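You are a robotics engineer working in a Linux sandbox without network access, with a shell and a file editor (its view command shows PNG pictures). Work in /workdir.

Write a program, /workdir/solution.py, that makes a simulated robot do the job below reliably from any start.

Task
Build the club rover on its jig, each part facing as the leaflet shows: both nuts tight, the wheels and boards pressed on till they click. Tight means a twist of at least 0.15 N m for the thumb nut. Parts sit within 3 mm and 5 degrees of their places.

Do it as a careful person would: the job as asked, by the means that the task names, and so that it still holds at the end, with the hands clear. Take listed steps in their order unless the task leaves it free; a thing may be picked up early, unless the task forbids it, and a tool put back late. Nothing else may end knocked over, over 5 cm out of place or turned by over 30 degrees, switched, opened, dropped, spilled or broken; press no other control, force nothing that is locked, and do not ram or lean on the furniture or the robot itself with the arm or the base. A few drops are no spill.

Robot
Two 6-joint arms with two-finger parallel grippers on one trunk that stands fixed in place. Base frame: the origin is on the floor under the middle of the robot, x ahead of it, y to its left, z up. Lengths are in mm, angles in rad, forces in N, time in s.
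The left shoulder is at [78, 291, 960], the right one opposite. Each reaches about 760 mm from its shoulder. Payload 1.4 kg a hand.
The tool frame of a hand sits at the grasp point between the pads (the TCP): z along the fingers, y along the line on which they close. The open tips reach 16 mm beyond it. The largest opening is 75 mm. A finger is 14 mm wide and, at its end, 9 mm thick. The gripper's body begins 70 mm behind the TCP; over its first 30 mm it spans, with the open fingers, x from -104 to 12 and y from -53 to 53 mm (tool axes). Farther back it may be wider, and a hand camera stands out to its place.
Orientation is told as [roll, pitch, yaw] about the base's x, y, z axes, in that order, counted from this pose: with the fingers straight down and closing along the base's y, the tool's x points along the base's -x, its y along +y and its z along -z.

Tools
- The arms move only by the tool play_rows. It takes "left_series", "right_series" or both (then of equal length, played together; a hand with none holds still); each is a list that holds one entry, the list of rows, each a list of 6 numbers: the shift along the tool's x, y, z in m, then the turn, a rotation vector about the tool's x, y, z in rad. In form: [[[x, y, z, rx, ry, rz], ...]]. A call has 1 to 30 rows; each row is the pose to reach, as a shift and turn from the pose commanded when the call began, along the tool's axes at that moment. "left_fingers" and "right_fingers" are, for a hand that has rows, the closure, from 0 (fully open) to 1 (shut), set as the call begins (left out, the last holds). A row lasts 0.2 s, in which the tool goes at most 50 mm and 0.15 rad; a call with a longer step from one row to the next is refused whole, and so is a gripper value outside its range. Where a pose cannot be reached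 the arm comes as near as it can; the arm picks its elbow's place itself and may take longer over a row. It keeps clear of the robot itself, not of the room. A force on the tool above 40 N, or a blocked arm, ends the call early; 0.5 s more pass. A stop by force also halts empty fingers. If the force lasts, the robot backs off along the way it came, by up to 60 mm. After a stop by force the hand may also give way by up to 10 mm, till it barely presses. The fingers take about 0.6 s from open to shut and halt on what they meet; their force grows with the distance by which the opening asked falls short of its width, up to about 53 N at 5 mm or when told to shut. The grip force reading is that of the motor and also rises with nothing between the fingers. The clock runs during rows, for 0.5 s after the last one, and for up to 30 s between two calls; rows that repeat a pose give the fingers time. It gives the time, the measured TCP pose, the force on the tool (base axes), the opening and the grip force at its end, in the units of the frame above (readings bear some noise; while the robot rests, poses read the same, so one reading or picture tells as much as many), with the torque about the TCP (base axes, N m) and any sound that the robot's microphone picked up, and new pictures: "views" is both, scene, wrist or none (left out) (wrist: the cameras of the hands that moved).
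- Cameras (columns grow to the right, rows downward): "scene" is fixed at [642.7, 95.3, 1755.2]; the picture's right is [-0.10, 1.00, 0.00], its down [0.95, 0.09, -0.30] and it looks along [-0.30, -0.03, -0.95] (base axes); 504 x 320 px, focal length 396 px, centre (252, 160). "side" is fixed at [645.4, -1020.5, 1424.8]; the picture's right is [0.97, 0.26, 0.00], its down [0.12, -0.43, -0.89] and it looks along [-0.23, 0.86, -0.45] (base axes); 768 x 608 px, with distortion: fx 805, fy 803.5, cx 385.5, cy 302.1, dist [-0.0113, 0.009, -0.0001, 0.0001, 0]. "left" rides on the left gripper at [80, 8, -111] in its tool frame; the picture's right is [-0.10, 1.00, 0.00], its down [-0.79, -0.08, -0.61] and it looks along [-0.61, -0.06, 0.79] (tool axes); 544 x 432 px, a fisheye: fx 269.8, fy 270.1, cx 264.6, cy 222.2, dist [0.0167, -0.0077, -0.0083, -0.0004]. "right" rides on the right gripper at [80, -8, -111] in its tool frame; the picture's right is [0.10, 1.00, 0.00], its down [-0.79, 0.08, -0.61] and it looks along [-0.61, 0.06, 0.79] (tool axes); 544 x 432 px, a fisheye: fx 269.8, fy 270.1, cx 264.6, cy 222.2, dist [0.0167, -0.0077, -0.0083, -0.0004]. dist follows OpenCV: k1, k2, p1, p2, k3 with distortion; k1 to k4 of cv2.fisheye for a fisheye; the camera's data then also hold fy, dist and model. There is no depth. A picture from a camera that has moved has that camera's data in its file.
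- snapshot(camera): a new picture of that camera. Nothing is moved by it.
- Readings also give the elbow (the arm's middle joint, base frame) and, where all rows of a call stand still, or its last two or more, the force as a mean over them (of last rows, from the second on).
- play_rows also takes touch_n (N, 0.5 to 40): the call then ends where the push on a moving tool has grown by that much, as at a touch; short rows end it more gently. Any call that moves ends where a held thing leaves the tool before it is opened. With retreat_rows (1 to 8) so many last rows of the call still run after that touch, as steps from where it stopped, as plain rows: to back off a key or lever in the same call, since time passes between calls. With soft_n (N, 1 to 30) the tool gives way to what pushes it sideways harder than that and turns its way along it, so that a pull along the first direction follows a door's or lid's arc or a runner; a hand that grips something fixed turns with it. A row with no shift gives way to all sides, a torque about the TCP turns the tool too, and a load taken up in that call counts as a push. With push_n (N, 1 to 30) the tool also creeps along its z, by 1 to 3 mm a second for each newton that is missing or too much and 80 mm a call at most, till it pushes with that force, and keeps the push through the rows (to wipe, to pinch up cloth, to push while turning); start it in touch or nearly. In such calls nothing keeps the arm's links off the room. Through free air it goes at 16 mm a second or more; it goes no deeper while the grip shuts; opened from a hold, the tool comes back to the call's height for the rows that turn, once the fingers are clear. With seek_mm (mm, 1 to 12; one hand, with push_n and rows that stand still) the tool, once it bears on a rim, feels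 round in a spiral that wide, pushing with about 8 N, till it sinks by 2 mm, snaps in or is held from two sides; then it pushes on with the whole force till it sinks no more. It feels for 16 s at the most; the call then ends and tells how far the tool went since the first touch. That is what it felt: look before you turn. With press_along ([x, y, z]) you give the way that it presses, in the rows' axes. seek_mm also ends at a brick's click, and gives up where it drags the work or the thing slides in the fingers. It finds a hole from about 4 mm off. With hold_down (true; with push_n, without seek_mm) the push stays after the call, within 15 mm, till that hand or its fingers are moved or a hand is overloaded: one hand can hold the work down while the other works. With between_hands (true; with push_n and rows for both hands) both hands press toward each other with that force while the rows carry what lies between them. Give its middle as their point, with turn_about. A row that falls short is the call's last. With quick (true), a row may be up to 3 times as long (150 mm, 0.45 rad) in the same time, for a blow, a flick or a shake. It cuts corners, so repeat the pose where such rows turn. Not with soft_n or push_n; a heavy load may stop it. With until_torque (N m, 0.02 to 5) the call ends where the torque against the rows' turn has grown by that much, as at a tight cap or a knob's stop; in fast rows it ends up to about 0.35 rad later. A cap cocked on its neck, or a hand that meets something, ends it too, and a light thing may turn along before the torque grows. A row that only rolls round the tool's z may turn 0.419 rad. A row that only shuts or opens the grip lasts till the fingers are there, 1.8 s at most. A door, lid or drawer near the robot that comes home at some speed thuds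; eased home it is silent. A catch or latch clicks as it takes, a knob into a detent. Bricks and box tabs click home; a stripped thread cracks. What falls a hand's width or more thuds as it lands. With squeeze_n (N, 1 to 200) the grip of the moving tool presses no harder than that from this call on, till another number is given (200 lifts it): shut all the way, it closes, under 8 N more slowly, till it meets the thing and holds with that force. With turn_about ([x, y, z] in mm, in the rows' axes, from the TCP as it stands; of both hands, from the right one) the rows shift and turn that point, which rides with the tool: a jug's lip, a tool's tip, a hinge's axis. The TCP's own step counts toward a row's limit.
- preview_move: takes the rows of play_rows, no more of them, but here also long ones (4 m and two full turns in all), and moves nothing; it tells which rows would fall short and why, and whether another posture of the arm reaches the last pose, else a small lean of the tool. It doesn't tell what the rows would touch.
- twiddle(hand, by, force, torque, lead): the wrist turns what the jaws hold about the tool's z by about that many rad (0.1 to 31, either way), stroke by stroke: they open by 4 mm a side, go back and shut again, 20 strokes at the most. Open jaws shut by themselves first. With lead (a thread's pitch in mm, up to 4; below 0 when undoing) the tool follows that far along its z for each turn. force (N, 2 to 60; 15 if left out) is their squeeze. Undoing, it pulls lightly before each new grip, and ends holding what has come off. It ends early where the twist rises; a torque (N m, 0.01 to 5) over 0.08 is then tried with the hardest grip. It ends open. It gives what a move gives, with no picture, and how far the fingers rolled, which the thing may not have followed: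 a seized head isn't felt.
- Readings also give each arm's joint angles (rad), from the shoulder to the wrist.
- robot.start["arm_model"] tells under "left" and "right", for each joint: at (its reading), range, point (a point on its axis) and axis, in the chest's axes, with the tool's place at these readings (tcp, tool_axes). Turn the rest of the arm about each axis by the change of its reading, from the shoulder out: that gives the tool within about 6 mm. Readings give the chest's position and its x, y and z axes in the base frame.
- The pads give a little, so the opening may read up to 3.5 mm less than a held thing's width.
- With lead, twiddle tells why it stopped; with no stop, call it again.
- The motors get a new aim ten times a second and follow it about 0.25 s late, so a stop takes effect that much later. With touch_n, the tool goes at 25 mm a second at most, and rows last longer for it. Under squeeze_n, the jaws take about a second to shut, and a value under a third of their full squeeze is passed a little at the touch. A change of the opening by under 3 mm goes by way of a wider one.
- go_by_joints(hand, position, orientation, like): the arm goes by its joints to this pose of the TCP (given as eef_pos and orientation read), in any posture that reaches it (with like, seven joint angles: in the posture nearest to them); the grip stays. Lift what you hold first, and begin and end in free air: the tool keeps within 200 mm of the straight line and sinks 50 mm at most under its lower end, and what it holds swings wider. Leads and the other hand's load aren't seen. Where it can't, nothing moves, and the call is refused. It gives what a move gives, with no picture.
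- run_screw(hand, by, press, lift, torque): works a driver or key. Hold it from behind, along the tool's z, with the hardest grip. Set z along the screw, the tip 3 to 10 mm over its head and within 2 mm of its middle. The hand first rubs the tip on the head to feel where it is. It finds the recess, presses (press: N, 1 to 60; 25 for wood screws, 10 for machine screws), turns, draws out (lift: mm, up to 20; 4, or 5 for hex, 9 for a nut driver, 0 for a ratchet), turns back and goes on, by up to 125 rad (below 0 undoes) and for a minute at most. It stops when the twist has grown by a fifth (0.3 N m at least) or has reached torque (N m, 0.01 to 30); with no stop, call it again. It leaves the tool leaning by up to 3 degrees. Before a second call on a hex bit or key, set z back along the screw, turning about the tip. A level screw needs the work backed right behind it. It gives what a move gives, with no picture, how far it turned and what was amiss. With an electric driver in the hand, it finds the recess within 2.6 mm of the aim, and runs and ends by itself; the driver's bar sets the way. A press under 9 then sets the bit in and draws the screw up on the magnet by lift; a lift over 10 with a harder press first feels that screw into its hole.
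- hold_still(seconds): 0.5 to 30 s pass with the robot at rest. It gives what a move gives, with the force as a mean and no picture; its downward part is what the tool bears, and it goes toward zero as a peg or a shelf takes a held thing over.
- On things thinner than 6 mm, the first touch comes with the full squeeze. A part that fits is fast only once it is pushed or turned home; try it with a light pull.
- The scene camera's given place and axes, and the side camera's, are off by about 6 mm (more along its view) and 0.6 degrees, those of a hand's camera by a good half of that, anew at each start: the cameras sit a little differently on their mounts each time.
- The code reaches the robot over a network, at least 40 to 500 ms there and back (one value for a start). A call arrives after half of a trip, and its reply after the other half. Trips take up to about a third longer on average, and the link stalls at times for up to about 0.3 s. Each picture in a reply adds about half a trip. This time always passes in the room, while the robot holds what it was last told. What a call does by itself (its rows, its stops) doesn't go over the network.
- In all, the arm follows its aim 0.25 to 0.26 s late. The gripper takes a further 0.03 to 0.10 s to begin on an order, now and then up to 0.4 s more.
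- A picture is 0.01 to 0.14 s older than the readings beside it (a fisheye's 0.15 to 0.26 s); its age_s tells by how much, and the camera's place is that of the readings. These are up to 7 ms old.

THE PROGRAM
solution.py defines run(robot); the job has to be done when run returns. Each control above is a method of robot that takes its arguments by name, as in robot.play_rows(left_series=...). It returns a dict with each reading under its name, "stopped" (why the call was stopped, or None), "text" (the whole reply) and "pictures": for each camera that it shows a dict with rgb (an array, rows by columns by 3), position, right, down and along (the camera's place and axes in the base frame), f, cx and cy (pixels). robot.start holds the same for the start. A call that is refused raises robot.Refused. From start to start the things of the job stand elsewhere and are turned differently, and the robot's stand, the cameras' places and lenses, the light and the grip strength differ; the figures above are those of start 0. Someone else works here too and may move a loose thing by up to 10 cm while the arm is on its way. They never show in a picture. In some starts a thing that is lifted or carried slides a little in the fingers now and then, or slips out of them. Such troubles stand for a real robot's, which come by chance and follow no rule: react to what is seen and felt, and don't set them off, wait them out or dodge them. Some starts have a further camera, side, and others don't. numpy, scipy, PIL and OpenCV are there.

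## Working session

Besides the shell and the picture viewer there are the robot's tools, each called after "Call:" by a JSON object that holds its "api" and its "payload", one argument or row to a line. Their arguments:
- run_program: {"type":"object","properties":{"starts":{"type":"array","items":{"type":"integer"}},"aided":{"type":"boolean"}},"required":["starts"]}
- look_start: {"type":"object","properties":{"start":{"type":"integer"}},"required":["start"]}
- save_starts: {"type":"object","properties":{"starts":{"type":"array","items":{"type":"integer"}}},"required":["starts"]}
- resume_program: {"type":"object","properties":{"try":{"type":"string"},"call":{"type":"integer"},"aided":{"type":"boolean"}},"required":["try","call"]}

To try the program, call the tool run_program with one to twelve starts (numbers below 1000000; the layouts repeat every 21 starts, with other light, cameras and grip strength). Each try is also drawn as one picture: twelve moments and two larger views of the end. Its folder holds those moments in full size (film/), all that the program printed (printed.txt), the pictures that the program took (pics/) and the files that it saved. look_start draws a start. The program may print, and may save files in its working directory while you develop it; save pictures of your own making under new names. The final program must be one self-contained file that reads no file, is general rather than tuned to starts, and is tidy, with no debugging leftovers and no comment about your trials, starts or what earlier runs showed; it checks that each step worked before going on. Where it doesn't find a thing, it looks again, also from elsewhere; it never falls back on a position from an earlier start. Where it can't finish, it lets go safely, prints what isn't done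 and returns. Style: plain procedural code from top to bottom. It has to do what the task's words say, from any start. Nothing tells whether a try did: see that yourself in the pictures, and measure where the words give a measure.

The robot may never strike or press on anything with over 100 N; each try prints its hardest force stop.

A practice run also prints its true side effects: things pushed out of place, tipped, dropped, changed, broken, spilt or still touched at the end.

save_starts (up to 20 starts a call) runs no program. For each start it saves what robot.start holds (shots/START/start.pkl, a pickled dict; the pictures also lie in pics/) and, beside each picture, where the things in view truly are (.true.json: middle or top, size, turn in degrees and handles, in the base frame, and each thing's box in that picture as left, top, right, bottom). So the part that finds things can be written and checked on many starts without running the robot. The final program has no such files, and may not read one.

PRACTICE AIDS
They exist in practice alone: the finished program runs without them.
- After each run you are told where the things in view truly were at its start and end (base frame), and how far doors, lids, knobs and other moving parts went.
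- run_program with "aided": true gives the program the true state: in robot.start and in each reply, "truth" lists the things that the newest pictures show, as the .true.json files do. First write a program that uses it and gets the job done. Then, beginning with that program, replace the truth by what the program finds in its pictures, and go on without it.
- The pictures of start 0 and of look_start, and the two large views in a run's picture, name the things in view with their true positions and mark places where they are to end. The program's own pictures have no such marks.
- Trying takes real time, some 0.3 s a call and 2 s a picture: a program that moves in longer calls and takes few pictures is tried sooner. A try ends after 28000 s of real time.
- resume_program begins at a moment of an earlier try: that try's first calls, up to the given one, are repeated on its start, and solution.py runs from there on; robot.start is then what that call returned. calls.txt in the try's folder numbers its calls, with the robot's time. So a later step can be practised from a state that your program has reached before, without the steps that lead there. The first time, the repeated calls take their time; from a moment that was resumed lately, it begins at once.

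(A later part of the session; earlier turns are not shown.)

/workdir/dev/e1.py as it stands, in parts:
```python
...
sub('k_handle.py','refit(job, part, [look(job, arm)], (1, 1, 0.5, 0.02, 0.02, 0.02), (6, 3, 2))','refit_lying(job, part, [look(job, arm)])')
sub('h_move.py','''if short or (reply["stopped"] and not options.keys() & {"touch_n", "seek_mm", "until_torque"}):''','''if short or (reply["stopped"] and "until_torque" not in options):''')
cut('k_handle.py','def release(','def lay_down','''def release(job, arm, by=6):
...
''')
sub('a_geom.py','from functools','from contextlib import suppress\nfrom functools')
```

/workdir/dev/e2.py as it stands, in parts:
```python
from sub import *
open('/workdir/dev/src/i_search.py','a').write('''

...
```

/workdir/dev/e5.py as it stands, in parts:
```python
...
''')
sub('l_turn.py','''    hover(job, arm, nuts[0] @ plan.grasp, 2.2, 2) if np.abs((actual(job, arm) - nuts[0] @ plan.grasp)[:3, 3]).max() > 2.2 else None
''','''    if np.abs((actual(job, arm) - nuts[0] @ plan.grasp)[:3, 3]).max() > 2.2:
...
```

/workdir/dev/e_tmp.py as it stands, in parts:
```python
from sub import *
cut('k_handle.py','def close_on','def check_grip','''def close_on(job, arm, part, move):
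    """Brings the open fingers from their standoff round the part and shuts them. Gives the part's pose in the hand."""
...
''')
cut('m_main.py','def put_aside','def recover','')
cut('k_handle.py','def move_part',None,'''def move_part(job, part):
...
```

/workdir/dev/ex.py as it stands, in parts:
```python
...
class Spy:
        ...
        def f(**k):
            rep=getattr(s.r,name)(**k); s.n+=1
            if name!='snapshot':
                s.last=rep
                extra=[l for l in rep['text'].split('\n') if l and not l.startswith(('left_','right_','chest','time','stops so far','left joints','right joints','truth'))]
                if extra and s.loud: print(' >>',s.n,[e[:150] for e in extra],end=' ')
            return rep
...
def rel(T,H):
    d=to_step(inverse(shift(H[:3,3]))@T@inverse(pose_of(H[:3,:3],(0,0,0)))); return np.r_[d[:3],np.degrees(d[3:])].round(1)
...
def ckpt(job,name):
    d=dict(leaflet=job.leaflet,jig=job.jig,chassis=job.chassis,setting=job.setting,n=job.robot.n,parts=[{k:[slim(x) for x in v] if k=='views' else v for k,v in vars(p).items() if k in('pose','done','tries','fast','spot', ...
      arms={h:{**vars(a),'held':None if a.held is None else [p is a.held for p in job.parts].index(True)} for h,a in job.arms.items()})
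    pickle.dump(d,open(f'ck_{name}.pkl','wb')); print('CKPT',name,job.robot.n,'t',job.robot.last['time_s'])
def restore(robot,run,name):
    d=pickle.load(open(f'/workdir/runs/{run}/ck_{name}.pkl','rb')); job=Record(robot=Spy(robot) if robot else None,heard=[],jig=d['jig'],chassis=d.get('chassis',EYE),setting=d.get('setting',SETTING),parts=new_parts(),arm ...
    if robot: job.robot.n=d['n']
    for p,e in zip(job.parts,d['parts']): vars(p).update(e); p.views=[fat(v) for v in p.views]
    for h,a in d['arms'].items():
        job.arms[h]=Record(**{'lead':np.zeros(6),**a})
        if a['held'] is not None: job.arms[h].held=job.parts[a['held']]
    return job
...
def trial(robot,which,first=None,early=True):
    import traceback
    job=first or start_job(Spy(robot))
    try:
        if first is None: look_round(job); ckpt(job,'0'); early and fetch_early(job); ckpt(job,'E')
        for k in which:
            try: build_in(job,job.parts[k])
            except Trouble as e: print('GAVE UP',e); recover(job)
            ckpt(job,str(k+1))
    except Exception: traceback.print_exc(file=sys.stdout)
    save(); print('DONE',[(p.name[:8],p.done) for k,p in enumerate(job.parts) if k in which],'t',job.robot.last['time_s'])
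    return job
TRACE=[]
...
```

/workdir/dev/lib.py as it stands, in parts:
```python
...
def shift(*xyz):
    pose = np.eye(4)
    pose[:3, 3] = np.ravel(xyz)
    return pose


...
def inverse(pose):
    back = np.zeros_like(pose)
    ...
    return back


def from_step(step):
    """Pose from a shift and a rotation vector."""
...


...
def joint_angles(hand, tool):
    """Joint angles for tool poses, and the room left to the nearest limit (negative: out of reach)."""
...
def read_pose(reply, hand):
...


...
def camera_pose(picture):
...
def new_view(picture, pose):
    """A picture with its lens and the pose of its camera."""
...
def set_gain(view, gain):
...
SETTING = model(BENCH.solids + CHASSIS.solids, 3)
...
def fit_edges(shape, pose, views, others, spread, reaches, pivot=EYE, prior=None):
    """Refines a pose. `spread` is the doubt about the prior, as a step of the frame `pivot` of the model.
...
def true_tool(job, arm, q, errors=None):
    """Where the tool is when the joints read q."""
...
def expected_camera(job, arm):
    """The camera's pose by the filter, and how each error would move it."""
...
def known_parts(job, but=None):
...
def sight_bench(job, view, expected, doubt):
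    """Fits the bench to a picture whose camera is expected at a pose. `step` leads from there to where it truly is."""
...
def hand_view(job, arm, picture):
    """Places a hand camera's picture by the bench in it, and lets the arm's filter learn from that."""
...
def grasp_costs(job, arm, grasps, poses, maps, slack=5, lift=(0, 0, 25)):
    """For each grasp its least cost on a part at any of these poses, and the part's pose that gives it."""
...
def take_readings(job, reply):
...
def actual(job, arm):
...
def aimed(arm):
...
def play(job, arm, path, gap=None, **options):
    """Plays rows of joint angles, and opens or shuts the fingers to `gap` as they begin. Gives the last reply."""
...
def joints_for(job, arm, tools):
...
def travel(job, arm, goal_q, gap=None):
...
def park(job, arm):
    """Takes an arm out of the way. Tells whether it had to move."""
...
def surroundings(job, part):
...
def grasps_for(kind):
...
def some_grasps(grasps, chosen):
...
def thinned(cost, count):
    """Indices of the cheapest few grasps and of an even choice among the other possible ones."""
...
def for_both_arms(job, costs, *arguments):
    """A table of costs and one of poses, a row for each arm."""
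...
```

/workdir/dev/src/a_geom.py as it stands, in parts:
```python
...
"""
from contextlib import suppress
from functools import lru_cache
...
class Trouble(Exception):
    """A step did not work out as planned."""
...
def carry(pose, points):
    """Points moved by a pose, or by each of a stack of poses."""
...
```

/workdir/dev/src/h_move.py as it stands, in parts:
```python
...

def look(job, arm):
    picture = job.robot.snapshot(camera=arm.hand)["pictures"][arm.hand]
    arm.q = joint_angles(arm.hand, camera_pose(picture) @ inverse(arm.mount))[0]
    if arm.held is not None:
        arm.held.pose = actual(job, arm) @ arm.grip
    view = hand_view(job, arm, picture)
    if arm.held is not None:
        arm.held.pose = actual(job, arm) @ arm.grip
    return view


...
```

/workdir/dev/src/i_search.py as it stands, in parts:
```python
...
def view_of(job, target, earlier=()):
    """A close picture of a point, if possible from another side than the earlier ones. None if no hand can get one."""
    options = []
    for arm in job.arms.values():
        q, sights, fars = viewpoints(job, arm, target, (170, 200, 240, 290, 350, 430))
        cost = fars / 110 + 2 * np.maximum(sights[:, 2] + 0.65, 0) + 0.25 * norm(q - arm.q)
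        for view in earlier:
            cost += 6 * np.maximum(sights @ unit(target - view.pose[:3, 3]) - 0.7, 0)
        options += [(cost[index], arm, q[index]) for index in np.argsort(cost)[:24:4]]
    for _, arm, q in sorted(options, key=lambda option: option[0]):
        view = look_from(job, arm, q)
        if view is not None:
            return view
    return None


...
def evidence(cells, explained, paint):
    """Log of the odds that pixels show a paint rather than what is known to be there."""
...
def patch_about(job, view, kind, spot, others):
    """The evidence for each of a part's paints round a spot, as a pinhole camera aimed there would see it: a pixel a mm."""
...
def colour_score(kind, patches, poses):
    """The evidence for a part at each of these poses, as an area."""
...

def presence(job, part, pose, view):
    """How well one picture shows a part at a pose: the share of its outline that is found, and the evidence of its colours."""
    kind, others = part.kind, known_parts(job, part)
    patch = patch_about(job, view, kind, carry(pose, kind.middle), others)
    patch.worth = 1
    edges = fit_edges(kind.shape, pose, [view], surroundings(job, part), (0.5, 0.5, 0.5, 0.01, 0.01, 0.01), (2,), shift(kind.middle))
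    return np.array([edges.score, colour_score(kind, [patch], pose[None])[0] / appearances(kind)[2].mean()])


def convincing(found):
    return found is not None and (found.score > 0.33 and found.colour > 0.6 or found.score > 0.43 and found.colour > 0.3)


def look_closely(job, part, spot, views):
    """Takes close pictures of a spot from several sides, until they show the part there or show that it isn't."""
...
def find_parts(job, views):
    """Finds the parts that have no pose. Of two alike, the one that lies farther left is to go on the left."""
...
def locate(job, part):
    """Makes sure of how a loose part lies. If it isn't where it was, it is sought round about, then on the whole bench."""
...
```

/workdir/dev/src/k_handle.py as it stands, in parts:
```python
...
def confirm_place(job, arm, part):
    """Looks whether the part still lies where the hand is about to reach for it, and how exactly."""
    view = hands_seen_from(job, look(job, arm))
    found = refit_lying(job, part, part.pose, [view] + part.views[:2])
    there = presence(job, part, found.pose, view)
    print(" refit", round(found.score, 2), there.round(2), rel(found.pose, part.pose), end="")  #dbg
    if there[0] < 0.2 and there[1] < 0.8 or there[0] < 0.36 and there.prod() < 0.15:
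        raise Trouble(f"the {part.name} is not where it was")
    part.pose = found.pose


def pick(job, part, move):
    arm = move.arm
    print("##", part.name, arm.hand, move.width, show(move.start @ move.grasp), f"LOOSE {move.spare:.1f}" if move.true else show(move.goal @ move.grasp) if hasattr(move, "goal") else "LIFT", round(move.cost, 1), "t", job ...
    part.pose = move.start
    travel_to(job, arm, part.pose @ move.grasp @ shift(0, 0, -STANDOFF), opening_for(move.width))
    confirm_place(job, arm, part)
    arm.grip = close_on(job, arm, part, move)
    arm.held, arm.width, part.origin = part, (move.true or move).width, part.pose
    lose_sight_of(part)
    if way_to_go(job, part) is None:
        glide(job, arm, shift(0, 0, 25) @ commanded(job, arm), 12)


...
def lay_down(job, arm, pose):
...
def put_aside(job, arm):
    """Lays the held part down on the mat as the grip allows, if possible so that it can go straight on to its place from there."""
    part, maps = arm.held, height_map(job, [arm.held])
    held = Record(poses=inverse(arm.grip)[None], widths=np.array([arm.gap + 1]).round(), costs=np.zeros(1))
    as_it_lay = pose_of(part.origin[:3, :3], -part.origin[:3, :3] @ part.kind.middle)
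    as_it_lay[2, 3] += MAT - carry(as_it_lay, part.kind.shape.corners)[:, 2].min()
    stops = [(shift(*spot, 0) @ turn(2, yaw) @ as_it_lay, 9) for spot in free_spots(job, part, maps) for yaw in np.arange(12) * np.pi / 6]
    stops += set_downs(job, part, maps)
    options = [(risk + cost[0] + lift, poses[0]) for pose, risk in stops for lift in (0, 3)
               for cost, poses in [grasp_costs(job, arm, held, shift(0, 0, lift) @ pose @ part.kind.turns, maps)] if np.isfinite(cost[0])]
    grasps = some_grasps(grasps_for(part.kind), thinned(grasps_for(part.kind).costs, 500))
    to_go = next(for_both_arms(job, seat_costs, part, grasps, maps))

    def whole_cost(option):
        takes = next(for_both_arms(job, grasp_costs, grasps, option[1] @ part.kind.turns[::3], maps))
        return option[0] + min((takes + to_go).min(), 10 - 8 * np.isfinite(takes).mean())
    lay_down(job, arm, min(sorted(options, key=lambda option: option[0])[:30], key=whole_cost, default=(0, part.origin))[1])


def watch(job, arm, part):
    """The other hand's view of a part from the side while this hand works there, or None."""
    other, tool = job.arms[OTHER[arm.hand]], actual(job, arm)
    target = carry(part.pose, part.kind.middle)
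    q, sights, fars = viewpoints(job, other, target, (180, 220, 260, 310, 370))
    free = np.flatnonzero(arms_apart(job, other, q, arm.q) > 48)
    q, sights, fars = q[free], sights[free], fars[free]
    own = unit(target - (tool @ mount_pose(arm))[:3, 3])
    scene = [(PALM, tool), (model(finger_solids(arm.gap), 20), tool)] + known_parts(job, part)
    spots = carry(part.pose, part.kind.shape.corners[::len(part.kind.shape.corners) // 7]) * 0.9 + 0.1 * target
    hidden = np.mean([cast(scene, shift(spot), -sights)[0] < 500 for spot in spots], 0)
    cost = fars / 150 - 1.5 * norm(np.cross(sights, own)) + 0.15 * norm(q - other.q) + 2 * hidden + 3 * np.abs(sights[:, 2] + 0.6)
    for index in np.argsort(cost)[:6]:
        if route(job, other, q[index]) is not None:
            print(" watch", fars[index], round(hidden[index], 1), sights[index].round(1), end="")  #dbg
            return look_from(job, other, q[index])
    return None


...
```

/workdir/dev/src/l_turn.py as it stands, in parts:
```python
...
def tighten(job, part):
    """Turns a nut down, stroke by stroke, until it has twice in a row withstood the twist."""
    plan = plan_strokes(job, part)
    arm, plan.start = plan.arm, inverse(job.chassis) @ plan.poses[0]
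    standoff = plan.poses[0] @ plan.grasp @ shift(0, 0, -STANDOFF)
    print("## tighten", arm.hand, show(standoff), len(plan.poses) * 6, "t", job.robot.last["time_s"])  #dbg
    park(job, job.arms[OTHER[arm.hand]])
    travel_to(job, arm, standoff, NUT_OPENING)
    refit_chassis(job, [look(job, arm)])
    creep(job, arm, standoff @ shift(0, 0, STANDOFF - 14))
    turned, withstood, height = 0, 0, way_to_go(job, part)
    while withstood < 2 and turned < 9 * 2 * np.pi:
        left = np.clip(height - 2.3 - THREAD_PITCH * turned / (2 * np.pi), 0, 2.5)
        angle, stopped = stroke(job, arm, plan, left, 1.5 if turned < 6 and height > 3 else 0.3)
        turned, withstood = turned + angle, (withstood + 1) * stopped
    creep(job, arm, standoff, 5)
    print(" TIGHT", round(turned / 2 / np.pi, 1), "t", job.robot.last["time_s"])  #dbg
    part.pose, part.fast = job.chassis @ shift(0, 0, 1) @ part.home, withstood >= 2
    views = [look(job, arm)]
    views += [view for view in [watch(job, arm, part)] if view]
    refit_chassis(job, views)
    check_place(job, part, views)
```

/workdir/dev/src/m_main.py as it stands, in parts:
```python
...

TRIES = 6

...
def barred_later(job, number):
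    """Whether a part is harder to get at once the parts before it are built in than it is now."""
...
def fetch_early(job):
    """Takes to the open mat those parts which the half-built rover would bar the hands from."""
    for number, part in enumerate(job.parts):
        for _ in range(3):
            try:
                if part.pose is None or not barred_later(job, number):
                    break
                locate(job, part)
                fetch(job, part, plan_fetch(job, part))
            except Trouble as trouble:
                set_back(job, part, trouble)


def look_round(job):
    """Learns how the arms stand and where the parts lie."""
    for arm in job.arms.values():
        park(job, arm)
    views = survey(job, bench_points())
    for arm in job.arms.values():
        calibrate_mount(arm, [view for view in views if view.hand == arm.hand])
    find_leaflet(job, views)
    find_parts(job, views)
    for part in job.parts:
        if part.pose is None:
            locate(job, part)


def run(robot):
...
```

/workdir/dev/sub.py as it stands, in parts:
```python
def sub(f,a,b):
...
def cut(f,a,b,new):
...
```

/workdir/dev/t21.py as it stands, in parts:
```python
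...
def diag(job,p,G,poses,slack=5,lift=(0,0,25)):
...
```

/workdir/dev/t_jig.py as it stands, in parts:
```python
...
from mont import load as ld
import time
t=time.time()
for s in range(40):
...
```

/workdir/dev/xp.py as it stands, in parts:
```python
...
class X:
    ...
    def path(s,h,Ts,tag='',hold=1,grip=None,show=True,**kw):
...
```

```bash
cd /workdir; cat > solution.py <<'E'
import sys; sys.path.insert(0,'/workdir/dev')
from ex import *
def run(robot):
    job=restore(robot,'042_start216','0'); job.setting=SETTING; arm=job.arms['left']
    for q in ([-0.08,1.25,0.67,0.2,0.16,0.14],[-0.6,0.5,1.6,0.6,0.2,0.1],[-0.23,1.17,0.79,0.17,-0.17,-0.1],[-0.9,0.6,1.5,0.5,0.2,0.1]):
        travel(job,arm,np.array(q)); r=job.robot.last; P=[]
        T0=read_pose(r,'left')@arm.mount
        for k in range(12):
            rep=job.robot.snapshot(camera='left'); P.append(rep['pictures']['left'])
        Tn=camera_pose(P[-1]); print('end',rel(T0,Tn)[:3])
        V=[]
        for p in P[::-1]:
            arm.q=joint_angles(arm.hand, camera_pose(p) @ inverse(arm.mount))[0]
            if not V: lib.hand_view(job,arm,p); e,s=expected_camera(job,arm)
            v=new_view(p,e); set_gain(v,arm.gain); f=sight_bench(job,v,e,np.diag(np.array([3,3,3,.005,.005,.005])**2)); V.append((p,e@from_step(f.step),f.score))
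        for p,T,sc in V[::-1]: print(' age',p.get('age_s'),'read',rel(camera_pose(p),Tn)[:3],'seen',rel(T,V[0][1]),round(sc,2))
E
```

```text
(no output)
```

Call:
{"api": "resume_program", "payload": {
  "try": "042_start216",
  "call": 30
}}

```text
start 216: the program ran to its end; ended at 91 s after 53 calls; force stops 0; side effects: none; picture: runs/043_start216/film.png
truly, at the start (base frame, mm): battery holder middle [554.0, 268.0, 757.0], turned -10.0 degrees; gear motor middle [556.0, 132.0, 761.0], turned 39.0 degrees; gear motor middle [335.0, -90.0, 761.0], turned 50.0 degrees; motor clamp middle [626.0, 208.0, 762.0], turned -135.0 degrees; thumb nut middle [619.0, 95.0, 757.0], turned 94.0 degrees; thumb nut middle [774.0, 225.0, 747.0], turned 104.0 degrees; drive wheel middle [657.0, 36.0, 778.0], turned 135.0 degrees; drive wheel middle [431.0, -191.0, 778.0], turned -45.0 degrees; controller board middle [259.0, -43.0, 756.0], turned -28.0 degrees; line sensor middle [377.0, -339.0, 762.0], turned -21.0 degrees; sonar module middle [474.0, -152.0, 758.0], turned 38.0 degrees; rover chassis middle [499.0, -32.0, 787.0], turned -135.0 degrees; green work board middle [492.0, -25.0, 757.0], turned -135.0 degrees; knurled nut middle [264.0, -399.0, 757.0], turned 135.0 degrees; rover leaflet middle [669.0, -257.0, 873.0], turned -133.0 degrees
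truly, at the end (base frame, mm): battery holder middle [554.0, 268.0, 757.0], turned -10.0 degrees; gear motor middle [556.0, 132.0, 761.0], turned 39.0 degrees; gear motor middle [335.0, -90.0, 761.0], turned 50.0 degrees; motor clamp middle [626.0, 208.0, 762.0], turned -135.0 degrees; thumb nut middle [619.0, 95.0, 757.0], turned 94.0 degrees; thumb nut middle [774.0, 225.0, 747.0], turned 104.0 degrees; drive wheel middle [657.0, 36.0, 778.0], turned 135.0 degrees; drive wheel middle [431.0, -191.0, 778.0], turned -45.0 degrees; controller board middle [259.0, -43.0, 756.0], turned -28.0 degrees; line sensor middle [377.0, -339.0, 762.0], turned -21.0 degrees; sonar module middle [474.0, -152.0, 758.0], turned 38.0 degrees; green work board middle [492.0, -25.0, 757.0], turned -135.0 degrees; rover chassis middle [499.0, -32.0, 787.0], turned -135.0 degrees; knurled nut middle [264.0, -399.0, 757.0], turned 135.0 degrees; rover leaflet middle [669.0, -257.0, 873.0], turned -133.0 degrees; class computer middle [284.0, -552.0, 777.0], turned -45.0 degrees
 seen [-0.1  0.   0.  -0.   0.  -0. ] 0.53
 age 0.189 read [0.1 0.  0. ] seen [-0.1  0.  -0.   0.   0.   0. ] 0.52
 age 0.196 read [0.1 0.  0. ] seen [-0.1  0.  -0.   0.   0.   0. ] 0.53
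 age 0.17 read [0.1 0.  0. ] seen [-0.1  0.  -0.   0.  -0.   0. ] 0.52
 age 0.177 read [0.1 0.  0. ] seen [-0.1  0.  -0.  -0.   0.   0. ] 0.52
 age 0.194 read [0.1 0.  0. ] seen [-0.1  0.  -0.  -0.  -0.   0. ] 0.52
 age 0.177 read [0.1 0.  0. ] seen [-0.  0. -0.  0.  0.  0.] 0.53
 age 0.184 read [0.1 0.  0. ] seen [-0.  0. -0.  0.  0.  0.] 0.52
 age 0.168 read [0.1 0.  0. ] seen [-0.  0. -0.  0.  0.  0.] 0.53
 age 0.175 read [0. 0. 0.] seen [ 0.  -0.  -0.1  0.   0.   0. ] 0.52
 age 0.192 read [0. 0. 0.] seen [ 0. -0. -0.  0.  0.  0.] 0.52
 age 0.176 read [0. 0. 0.] seen [0. 0. 0. 0. 0. 0.] 0.53
end [-1.  -0.1 -1. ]
 age 0.174 read [-0.1 -0.1 -0.1] seen [-0.4  0.2 -0.3 -0.1 -0.1  0. ] 0.48
 age 0.168 read [ 0.   0.2 -0.3] seen [ 0.1 -0.  -0.   0.   0.  -0. ] 0.49
 age 0.165 read [-0.1 -0.1  0. ] seen [-0.2  0.   0.  -0.  -0.1  0.1] 0.47
 age 0.172 read [-0.1 -0.1  0. ] seen [ 0.1 -0.1  0.  -0.  -0.   0. ] 0.49
 age 0.179 read [ 0.  -0.1  0. ] seen [-0.1  0.   0.1 -0.  -0.1  0. ] 0.48
 age 0.196 read [ 0.  -0.1  0. ] seen [-0.1 -0.1  0.1 -0.  -0.1  0.1] 0.49
 age 0.18 read [ 0.  -0.1  0. ] seen [-0.1 -0.   0.1 -0.  -0.1  0. ] 0.49
 age 0.187 read [ 0.  -0.1  0. ] seen [-0.2  0.1  0.  -0.  -0.1  0. ] 0.49
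 age 0.17 read [0. 0. 0.] seen [-0.  -0.   0.1 -0.  -0.   0. ] 0.49
 age 0.187 read [0. 0. 0.] seen [ 0.2 -0.3  0.1 -0.  -0.   0. ] 0.49
 age 0.195 read [0. 0. 0.] seen [-0.1 -0.1  0.1 -0.  -0.   0. ] 0.49
 age 0.168 read [0. 0. 0.] seen [0. 0. 0. 0. 0. 0.] 0.49
end [-0.6  0.2  0.5]
 age 0.174 read [0. 0. 0.] seen [-0.1  0.1 -0.  -0.   0.   0. ] 0.51
 age 0.181 read [0. 0. 0.] seen [-0.1  0.1 -0.1  0.   0.   0. ] 0.5
 age 0.165 read [0. 0. 0.] seen [-0.   0.1 -0.1  0.   0.   0. ] 0.51
 age 0.182 read [0. 0. 0.] seen [-0.1  0.1 -0.   0.  -0.  -0. ] 0.5
 age 0.189 read [0. 0. 0.] seen [-0.1  0.1 -0.  -0.  -0.  -0. ] 0.51
 age 0.183 read [0. 0. 0.] seen [-0.1  0.1 -0.  -0.  -0.  -0. ] 0.51
 age 0.19 read [0. 0. 0.] seen [-0.1  0.1 -0.  -0.  -0.  -0. ] 0.51
 age 0.163 read [0. 0. 0.] seen [-0.1  0.1 -0.  -0.  -0.  -0. ] 0.51
 age 0.181 read [0. 0. 0.] seen [-0.1  0.1  0.  -0.  -0.  -0. ] 0.51
 age 0.164 read [0. 0. 0.] seen [-0.1  0.1 -0.  -0.  -0.  -0. ] 0.51
 age 0.181 read [0. 0. 0.] seen [-0.  0. -0. -0. -0. -0.] 0.51
 age 0.188 read [0. 0. 0.] seen [0. 0. 0. 0. 0. 0.] 0.51
```

```bash
cd /workdir; head -32 runs/043_start216/printed.txt | cut -c1-120; sed -n 28,56p runs/043_start216/calls.txt | tr '\n' ';'
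```

```text
end [-4.6 -0.1 -5.4]
 age 0.194 read [-2.9  0.2 -4.8] seen [-2.5  3.7 -4.   0.  -0.3 -0. ] 0.0
 age 0.178 read [-0.2  0.  -0.3] seen [ 0.5 -0.6 -1.4 -0.1 -0.2 -0. ] 0.59
 age 0.195 read [-0.1  0.  -0.2] seen [ 0.   0.1 -0.3 -0.  -0.  -0. ] 0.6
 age 0.169 read [-0.1  0.  -0.2] seen [ 0.   0.2 -0.4 -0.  -0.  -0. ] 0.59
 age 0.186 read [-0.1  0.  -0.2] seen [-0.1  0.1 -0.3 -0.  -0.1 -0. ] 0.59
 age 0.17 read [-0.1  0.  -0.2] seen [ 0.   0.  -0.2 -0.  -0.  -0. ] 0.59
 age 0.163 read [-0.1  0.  -0.1] seen [ 0.  -0.1 -0.2 -0.  -0.  -0. ] 0.59
 age 0.17 read [ 0.   0.  -0.1] seen [-0.1 -0.  -0.2 -0.  -0.1  0. ] 0.59
 age 0.187 read [ 0.   0.  -0.1] seen [-0.  -0.  -0.1 -0.  -0.  -0. ] 0.59
 age 0.194 read [0. 0. 0.] seen [-0.1  0.1 -0.1  0.  -0.  -0. ] 0.6
 age 0.178 read [0. 0. 0.] seen [-0.1  0.1 -0.1 -0.  -0.   0. ] 0.59
 age 0.185 read [0. 0. 0.] seen [0. 0. 0. 0. 0. 0.] 0.59
end [-0.4  0.2  0.1]
 age 0.172 read [0.1 0.  0. ] seen [-0.1  0.   0.  -0.   0.  -0. ] 0.53
 age 0.189 read [0.1 0.  0. ] seen [-0.1  0.  -0.   0.   0.   0. ] 0.52
 age 0.196 read [0.1 0.  0. ] seen [-0.1  0.  -0.   0.   0.   0. ] 0.53
 age 0.17 read [0.1 0.  0. ] seen [-0.1  0.  -0.   0.  -0.   0. ] 0.52
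 age 0.177 read [0.1 0.  0. ] seen [-0.1  0.  -0.  -0.   0.   0. ] 0.52
 age 0.194 read [0.1 0.  0. ] seen [-0.1  0.  -0.  -0.  -0.   0. ] 0.52
 age 0.177 read [0.1 0.  0. ] seen [-0.  0. -0.  0.  0.  0.] 0.53
 age 0.184 read [0.1 0.  0. ] seen [-0.  0. -0.  0.  0.  0.] 0.52
 age 0.168 read [0.1 0.  0. ] seen [-0.  0. -0.  0.  0.  0.] 0.53
 age 0.175 read [0. 0. 0.] seen [ 0.  -0.  -0.1  0.   0.   0. ] 0.52
 age 0.192 read [0. 0. 0.] seen [ 0. -0. -0.  0.  0.  0.] 0.52
 age 0.176 read [0. 0. 0.] seen [0. 0. 0. 0. 0. 0.] 0.53
end [-1.  -0.1 -1. ]
 age 0.174 read [-0.1 -0.1 -0.1] seen [-0.4  0.2 -0.3 -0.1 -0.1  0. ] 0.48
 age 0.168 read [ 0.   0.2 -0.3] seen [ 0.1 -0.  -0.   0.   0.  -0. ] 0.49
 age 0.165 read [-0.1 -0.1  0. ] seen [-0.2  0.   0.  -0.  -0.1  0.1] 0.47
 age 0.172 read [-0.1 -0.1  0. ] seen [ 0.1 -0.1  0.  -0.  -0.   0. ] 0.49
 age 0.179 read [ 0.  -0.1  0. ] seen [-0.1  0.   0.1 -0.  -0.1  0. ] 0.48
28 50.6 s snapshot;29 53.1 s play_rows;30 53.2 s snapshot;31 57.7 s play_rows;32 57.9 s snapshot;33 58.1 s snapshot;34 58.4 s snapshot;35 58.6 s snapshot;36 58.9 s snapshot;37 59.1 s snapshot;38 59.4 s snapshot;39 59.6 s snapshot;40 59.9 s snapshot;41 60.1 s snapshot;42 60.4 s snapshot;43 60.6 s snapshot;44 64.6 s play_rows;45 64.8 s snapshot;46 65.0 s snapshot;47 65.3 s snapshot;48 65.5 s snapshot;49 65.8 s snapshot;50 66.0 s snapshot;51 66.3 s snapshot;52 66.5 s snapshot;53 66.8 s snapshot;54 67.0 s snapshot;55 67.2 s snapshot;56 67.5 s snapshot;
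```

```bash
cd /workdir; cat > solution.py <<'E'
import sys; sys.path.insert(0,'/workdir/dev')
from ex import *
def run(robot):
    job=restore(robot,'042_start216','0'); job.setting=SETTING; arm=job.arms['left']; R=np.random.default_rng(1); job.robot.loud=False
    for q in ([-0.6,0.9,1.2,0.6,0.2,0.1],[-0.4,1.05,0.9,0.3,-0.17,-0.1]):
        travel(job,arm,np.array(q)); G=true_tool(job,arm,np.array(q))
        for hold in (0,2):
          E=[];S=[]
          for k in range(4):
            goal=shift(R.normal(0,5,3))@G
            for j in range(3):
                qq=joints_for(job,arm,goal); rows=np.linspace(aimed(arm),qq+arm.lead,4)[1:]
                play(job,arm,np.r_[rows,[rows[-1]]*hold] if hold else rows); a=actual(job,arm); q0=arm.q
                take_readings(job,job.robot.hold_still(seconds=0.6)); b=actual(job,arm)
                arm.lead=arm.lead+0.45*(qq-(arm.q if hold else q0))
                print(rel(a,b)[:3],rel(b,goal)[:3],end=' | '); E.append(rel(a,b)[:3]); S.append(rel(b,goal)[:3])
            print()
          print('hold',hold,'unsettled rms',np.sqrt(np.mean(np.square(E),0)),'error rms',np.sqrt(np.mean(np.square(S),0)))
E
```

```text
(no output)
```

Call:
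{"api": "resume_program", "payload": {
  "try": "042_start216",
  "call": 30
}}

```text
start 216: the program ran to its end; ended at 196 s after 99 calls; force stops 0; side effects: none; picture: runs/044_start216/film.png
truly, at the start (base frame, mm): battery holder middle [554.0, 268.0, 757.0], turned -10.0 degrees; gear motor middle [556.0, 132.0, 761.0], turned 39.0 degrees; gear motor middle [335.0, -90.0, 761.0], turned 50.0 degrees; motor clamp middle [626.0, 208.0, 762.0], turned -135.0 degrees; thumb nut middle [619.0, 95.0, 757.0], turned 94.0 degrees; thumb nut middle [774.0, 225.0, 747.0], turned 104.0 degrees; drive wheel middle [657.0, 36.0, 778.0], turned 135.0 degrees; drive wheel middle [431.0, -191.0, 778.0], turned -45.0 degrees; controller board middle [259.0, -43.0, 756.0], turned -28.0 degrees; line sensor middle [377.0, -339.0, 762.0], turned -21.0 degrees; sonar module middle [474.0, -152.0, 758.0], turned 38.0 degrees; rover chassis middle [499.0, -32.0, 787.0], turned -135.0 degrees; green work board middle [492.0, -25.0, 757.0], turned -135.0 degrees; knurled nut middle [264.0, -399.0, 757.0], turned 135.0 degrees; rover leaflet middle [669.0, -257.0, 873.0], turned -133.0 degrees
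truly, at the end (base frame, mm): battery holder middle [554.0, 268.0, 757.0], turned -10.0 degrees; gear motor middle [556.0, 132.0, 761.0], turned 39.0 degrees; gear motor middle [335.0, -90.0, 761.0], turned 50.0 degrees; motor clamp middle [626.0, 208.0, 762.0], turned -135.0 degrees; thumb nut middle [619.0, 95.0, 757.0], turned 94.0 degrees; thumb nut middle [774.0, 225.0, 747.0], turned 104.0 degrees; drive wheel middle [657.0, 36.0, 778.0], turned 135.0 degrees; drive wheel middle [431.0, -191.0, 778.0], turned -45.0 degrees; controller board middle [259.0, -43.0, 756.0], turned -28.0 degrees; line sensor middle [377.0, -339.0, 762.0], turned -21.0 degrees; sonar module middle [474.0, -152.0, 758.0], turned 38.0 degrees; red banana plug middle [834.0, 170.0, 746.0], turned 49.0 degrees; rover chassis middle [499.0, -32.0, 787.0], turned -135.0 degrees; red banana plug middle [863.0, 198.0, 746.0], turned 72.0 degrees; green work board middle [492.0, -25.0, 757.0], turned -135.0 degrees; yellow banana plug middle [880.0, 215.0, 746.0], turned -140.0 degrees
[ 0.1 -0.1 -0.4] [-0.5  0.8  0.3] | [0. 0. 0.] [-0.7  0.6  0.3] | [-0.3  0.1  0.3] [0.7 0.9 0.2] | 
[ 0.1 -0.1  0. ] [ 1.8 -0.  -0.2] | [0.1 0.1 0.1] [ 0.4 -0.3 -0.6] | [0. 0. 0.] [ 0.5 -0.2 -0.4] | 
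[ 0.8 -0.1  0.4] [-0.9 -1.6 -4.1] | [ 0.1 -0.1 -0.1] [-1.1 -1.5 -3.2] | [ 0.1 -0.1 -0.4] [-0.9 -1.3 -3. ] | 
[0. 0. 0.] [-1.9 -1.2 -2.6] | [-0.1 -0.1 -0.1] [-0.3 -1.  -0.9] | [-0.  -0.1 -0.1] [-0.3 -0.8 -0.7] | 
hold 0 unsettled rms [0.26 0.09 0.23] error rms [0.98 0.98 1.93]
[ 0.1 -0.1  0. ] [1.9 1.2 4.9] | [ 0.1  0.1 -0. ] [1.5 1.8 5.1] | [0. 0. 0.] [1.  1.8 2.8] | 
[-0.1  0.1 -0. ] [-1.3  1.2  1.6] | [-0.1  0.1 -0. ] [-0.2  0.5  0.3] | [-0.1 -0.1  0. ] [-0.3  0.4  0.1] | 
[ 0.1 -0.1 -0.1] [ 1.9  0.4 -1.1] | [ 0.1 -0.1  0. ] [ 0.5 -0.8 -1.2] | [0. 0. 0.] [0.2 1.1 0.6] | 
[0. 0. 0.] [-1.7  0.3  1. ] | [0. 0. 0.] [-1.4  0.4  0.9] | [-0.1  0.   0. ] [-0.7  0.2  0.1] | 
hold 2 unsettled rms [0.08 0.08 0.03] error rms [1.22 1.   2.33]
[1.2 0.6 0.8] [-0.4 -1.8 -7.8] | [ 0.1 -0.1  0.3] [-1.9  0.8 -1.5] | [ 0.  0. -0.] [-1.7  0.1 -2.3] | 
[ 0.1 -0.  -0.1] [-1.3  0.9  6.7] | [-0.7 -0.3 -0.3] [-0.5 -0.3  2.9] | [-0.1  0.1  0.2] [0.2 0.3 0.7] | 
[-0.   0.2  0.4] [  0.6  -2.6 -10.1] | [-0.  -0.  -0.1] [ 0.3 -1.3 -6.8] | [-0.1 -0.1 -0.1] [ 0.7 -0.8 -3.6] | 
[ 0.1 -0.1 -0.3] [-1.5  2.1 10.5] | [-0.1 -0.1  0. ] [-0.2  1.4  6.5] | [-0.1 -0.1  0. ] [-0.1  1.   4.4] | 
hold 0 unsettled rms [0.41 0.21 0.31] error rms [0.99 1.33 6.16]
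[0. 0. 0.] [  1.9  -2.9 -10.6] | [-0.  -0.  -0.1] [ 0.9 -0.8 -6.1] | [ 0.1 -0.1 -0.2] [ 0.3 -0.3 -3.1] | 
[0. 0. 0.] [-1.2  0.9  4.5] | [-0.1 -0.1  0. ] [-0.3 -0.1  1.1] | [0. 0. 0.] [-0.  -0.7 -0.7] | 
[0. 0. 0.] [-0.6 -0.3  2.6] | [-0. -0.  0.] [-0.3 -0.1  2.7] | [-0.1  1.1  2.1] [-0.2  1.   2.7] | 
[0. 0. 0.] [0.1 0.7 3.1] | [0. 0. 0.] [-0.4  0.9  1.7] | [-0.1  0.1  0.1] [-0.2  1.   1.6] | 
hold 2 unsettled rms [0.06 0.32 0.61] error rms [0.75 1.07 4.26]
```

```bash
cd /workdir/dev; export OMP_NUM_THREADS=1 OPENBLAS_NUM_THREADS=1; cat > ed.py <<'E'
from sub import *
sub('a_geom.py','from contextlib import suppress','import time\nfrom contextlib import suppress')
sub('h_move.py','''def look(job, arm):
    picture''','''def look(job, arm):
    """A picture from a hand, once the soft arm has come to rest."""
    time.sleep(0.6)
    picture''')
sub('i_search.py','''        if view is not None:
            return view
    return None''','''        if view is not None and view.sure:
            return view
    return None''')
cut('i_search.py','def presence(','def convincing','''def presence(job, part, pose, view):
    """How well one picture shows a part at a pose: the share of it that is in sight, of its outline that is found, and its colours' evidence."""
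    kind = part.kind
    patch = patch_about(job, view, kind, carry(pose, kind.middle), known_parts(job, part))
    patch.worth = 1
    edges = fit_edges(kind.shape, pose, [view], surroundings(job, part), (0.5, 0.5, 0.5, 0.01, 0.01, 0.01), (2,), shift(kind.middle))
    colour = colour_score(kind, [patch], pose[None])[0]
    patch.odds[:] = 1
    in_sight = colour_score(kind, [patch], pose[None])[0]
    patch.depth[:] = np.inf
    return in_sight / colour_score(kind, [patch], pose[None])[0], edges.score, colour / (in_sight + 1)


''')
cut('k_handle.py','''    there = presence(job''','def pick(','''    in_sight, edges, colour = presence(job, part, found.pose, view)
    print(" refit", round(found.score, 2), np.round([in_sight, edges, colour], 2), view.sure, rel(found.pose, part.pose), end="")  #dbg
    if in_sight > 0.5 and view.sure and (edges < 0.2 and colour < 0.8 or edges < 0.36 and edges * colour < 0.15):
        raise Trouble(f"the {part.name} is not where it was")
    if edges > 0.2:
        part.pose = found.pose


''')
cut('k_handle.py','''    options = [(risk + cost[0] + lift''','def watch(','''    options = {}
    for pose, risk in stops:
        for lift in (0, 3):
            cost, poses = grasp_costs(job, arm, held, shift(0, 0, lift) @ pose @ part.kind.turns, maps)
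            options.setdefault(risk, []).extend([(risk + cost[0] + lift, poses[0])] * int(np.isfinite(cost[0])))
    grasps = some_grasps(grasps_for(part.kind), thinned(grasps_for(part.kind).costs, 500))
    to_go = next(for_both_arms(job, seat_costs, part, grasps, maps))

    def whole_cost(option):
        takes = next(for_both_arms(job, grasp_costs, grasps, option[1] @ part.kind.turns[::3], maps))
        return option[0] + min((takes + to_go).min(), 10 + 8 * np.isinf(takes).all() - 8 * np.isfinite(takes).mean())
    cheapest = [option for alike in options.values() for option in sorted(alike, key=lambda option: option[0])[:12]]
    lay_down(job, arm, min(cheapest, key=whole_cost, default=(0, part.origin))[1])


''')
sub('m_main.py','''                if part.pose is None or not barred_later(job, number):
                    break''','''                if part.pose is None:
                    locate(job, part)
                if not barred_later(job, number):
                    break''')
sub('m_main.py','''    find_parts(job, views)
    for part in job.parts:
        if part.pose is None:
            locate(job, part)
''','''    find_parts(job, views)
    for part in job.parts:
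        if part.pose is None:
            with suppress(Trouble):
                locate(job, part)
''')
sub('m_main.py','TRIES = 6','TRIES = 10')
sub('l_turn.py','''    while withstood < 2 and turned < 9 * 2 * np.pi:''','''    while withstood < (2 if turned > 9 * np.pi or height < 2 else 4) and turned < 18 * np.pi:''')
E
python3 ed.py; python3 build.py; cat pl.py | head -50
```

```text
from ex import *
import glob,time
RUN={int(d.split('start')[1])%21:d.split('/')[-1] for d in sorted(glob.glob('/workdir/runs/039_*')+glob.glob('/workdir/runs/040_*'))}
LEAF=pickle.load(open('/workdir/dev/leaf.pkl','rb'))
def job_for(s):
    job=restore(None,RUN[s],'L') if s in RUN else restore(None,{2:'037_start2',7:'038_start7',12:'038_start12'}[s],'0')
    job.leaflet=LEAF.get(s,job.leaflet)
    for a in job.arms.values(): a.q=REST[a.hand].copy(); a.aim=tool_pose(a.hand,a.q)
    return job
def desc(m):
    if m is None: return 'NONE'

    if m.true: return f'{m.cost:.1f} LOOSE {m.arm.hand[0].upper()}{m.width:.0f}/{m.true.width:.0f} {show(m.start@m.grasp)} {apart(m.grasp,m.true.grasp)[1]:.0f}deg'
    o=f"{getattr(m,'cost',0):.1f} {m.arm.hand[0].upper()}{m.width:.0f} {show(m.start@m.grasp)}"
    if not hasattr(m,'goal'): return o+' LIFT'
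    return o+f'>{show(m.goal@m.grasp)}'+(' OVER '+desc(m.taker) if getattr(m,'taker',None) else '' if m.final else ' LAY')
if __name__=='__main__':
  ks=eval(sys.argv[1])
  for s in eval(sys.argv[2]):
    job=job_for(s)
    for k,p in enumerate(job.parts):
        if k in ks and p.pose is not None:
            t=time.time(); m=plan_move(job,p) or plan_fetch(job,p)
            if m is None or m.cost>5 or len(ks)<4: print(s,k,p.name,desc(m),f'{time.time()-t:.0f}s',flush=True)
        p.pose=p.home
```

```bash
cd /workdir; python3 - <<'E'
s=open('/workdir/dev/ex.py').read()
s=s.replace("""            ckpt(job,str(k+1))
""","""            ckpt(job,str(k+1))
        for arm in job.arms.values():
            with suppress(Trouble): park(job,arm)
""")
open('/workdir/dev/ex.py','w').write(s)
E
cat > dev/full.py <<'E'
import sys; sys.path.insert(0,'/workdir/dev')
from ex import *
import contextlib
def run(robot):
    with open('log.txt','w') as f, contextlib.redirect_stdout(f): job=trial(robot,range(11))
    print([p.name for p in job.parts if not p.done])
E
cp dev/full.py solution.py
```

```text
(no output)
```

Call:
{"api": "run_program", "payload": {
  "starts": [231,234]
}}

```text
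start 231: the program ran to its end; ended at 1137 s after 512 calls; force stops 0; side effects: none; picture: runs/045_start231/film.png
truly, at the start (base frame, mm): battery holder middle [312.0, 62.0, 760.0], turned 10.0 degrees; gear motor middle [293.0, 203.0, 761.0], turned 131.0 degrees; gear motor middle [514.0, -18.0, 761.0], turned 139.0 degrees; motor clamp middle [216.0, 273.0, 762.0], turned -45.0 degrees; thumb nut middle [383.0, 204.0, 757.0], turned 180.0 degrees; thumb nut middle [276.0, 371.0, 757.0], turned -17.0 degrees; drive wheel middle [389.0, 304.0, 778.0], turned -135.0 degrees; drive wheel middle [615.0, 77.0, 778.0], turned 45.0 degrees; controller board middle [506.0, -144.0, 756.0], turned -137.0 degrees; line sensor middle [405.0, -60.0, 750.0], turned 138.0 degrees; sonar module middle [641.0, -141.0, 758.0], turned 148.0 degrees; rover chassis middle [456.0, 145.0, 787.0], turned -45.0 degrees; green work board middle [450.0, 139.0, 757.0], turned -45.0 degrees; red banana plug middle [255.0, 481.0, 746.0], turned 139.0 degrees; red banana plug middle [226.0, 509.0, 746.0], turned 162.0 degrees; rover leaflet middle [629.0, 374.0, 873.0], turned -52.0 degrees
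truly, at the end (base frame, mm): battery holder middle [489.0, 180.0, 784.0], turned -45.0 degrees; gear motor middle [450.0, 216.0, 785.0], turned 135.0 degrees; gear motor middle [526.0, 141.0, 785.0], turned 137.0 degrees; motor clamp middle [495.0, 186.0, 800.0], turned -45.0 degrees; thumb nut middle [514.0, 167.0, 811.0], turned -8.0 degrees; thumb nut middle [476.0, 205.0, 811.0], turned -177.0 degrees; drive wheel middle [452.0, 242.0, 785.0], turned 48.0 degrees; drive wheel middle [552.0, 145.0, 785.0], turned -135.0 degrees; controller board middle [442.0, 131.0, 789.0], turned -44.0 degrees; line sensor middle [393.0, 82.0, 779.0], turned -44.0 degrees; sonar module middle [412.0, 101.0, 792.0], turned -44.0 degrees; red banana plug middle [226.0, 509.0, 746.0], turned 162.0 degrees; yellow banana plug middle [209.0, 526.0, 746.0], turned -50.0 degrees; red banana plug middle [255.0, 481.0, 746.0], turned 139.0 degrees; yellow banana plug middle [181.0, 554.0, 746.0], turned 136.0 degrees; black banana plug middle [164.0, 571.0, 746.0], turned 157.0 degrees
[]

start 234: the program ran to its end; ended at 1450 s after 687 calls; force stops 0; side effects: none; picture: runs/045_start234/film.png
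truly, at the start (base frame, mm): battery holder middle [512.0, 205.0, 760.0], turned 107.0 degrees; gear motor middle [556.0, 132.0, 761.0], turned 41.0 degrees; gear motor middle [335.0, -90.0, 761.0], turned 48.0 degrees; motor clamp middle [626.0, 208.0, 762.0], turned -135.0 degrees; thumb nut middle [655.0, 296.0, 757.0], turned -50.0 degrees; thumb nut middle [744.0, 226.0, 757.0], turned -60.0 degrees; drive wheel middle [657.0, 36.0, 778.0], turned 135.0 degrees; drive wheel middle [431.0, -191.0, 778.0], turned -45.0 degrees; controller board middle [274.0, -35.0, 756.0], turned 120.0 degrees; line sensor middle [493.0, -227.0, 762.0], turned -141.0 degrees; sonar module middle [449.0, -333.0, 747.0], turned -117.0 degrees; rover chassis middle [499.0, -32.0, 787.0], turned -135.0 degrees; green work board middle [492.0, -25.0, 757.0], turned -135.0 degrees; knurled nut middle [264.0, -399.0, 757.0], turned 135.0 degrees; rover leaflet middle [715.0, -206.0, 873.0], turned -138.0 degrees
truly, at the end (base frame, mm): battery holder middle [532.0, -65.0, 784.0], turned 45.0 degrees; gear motor middle [569.0, -27.0, 785.0], turned 44.0 degrees; gear motor middle [494.0, -102.0, 785.0], turned 46.0 degrees; motor clamp middle [539.0, -71.0, 800.0], turned 46.0 degrees; thumb nut middle [519.0, -90.0, 811.0], turned -123.0 degrees; thumb nut middle [557.0, -52.0, 811.0], turned -166.0 degrees; drive wheel middle [596.0, -30.0, 785.0], turned -17.0 degrees; drive wheel middle [496.0, -128.0, 785.0], turned 132.0 degrees; controller board middle [484.0, -17.0, 789.0], turned -135.0 degrees; line sensor middle [435.0, 32.0, 779.0], turned -135.0 degrees; sonar module middle [455.0, 13.0, 792.0], turned -136.0 degrees; class computer middle [284.0, -552.0, 777.0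], turned -45.0 degrees; knurled nut middle [264.0, -399.0, 757.0], turned 135.0 degrees; repair board middle [351.0, -570.0, 745.0], turned -45.0 degrees; fan middle [390.0, -694.0, 757.0], turned -33.0 degrees; air duct middle [476.0, -618.0, 757.0], turned -45.0 degrees
truly, parts that move: brown mailer front wall turns from 90 (shut) to 0 (open) degrees: 0 at the start, 0 to 0 on the way, 0 at the end
[]
```

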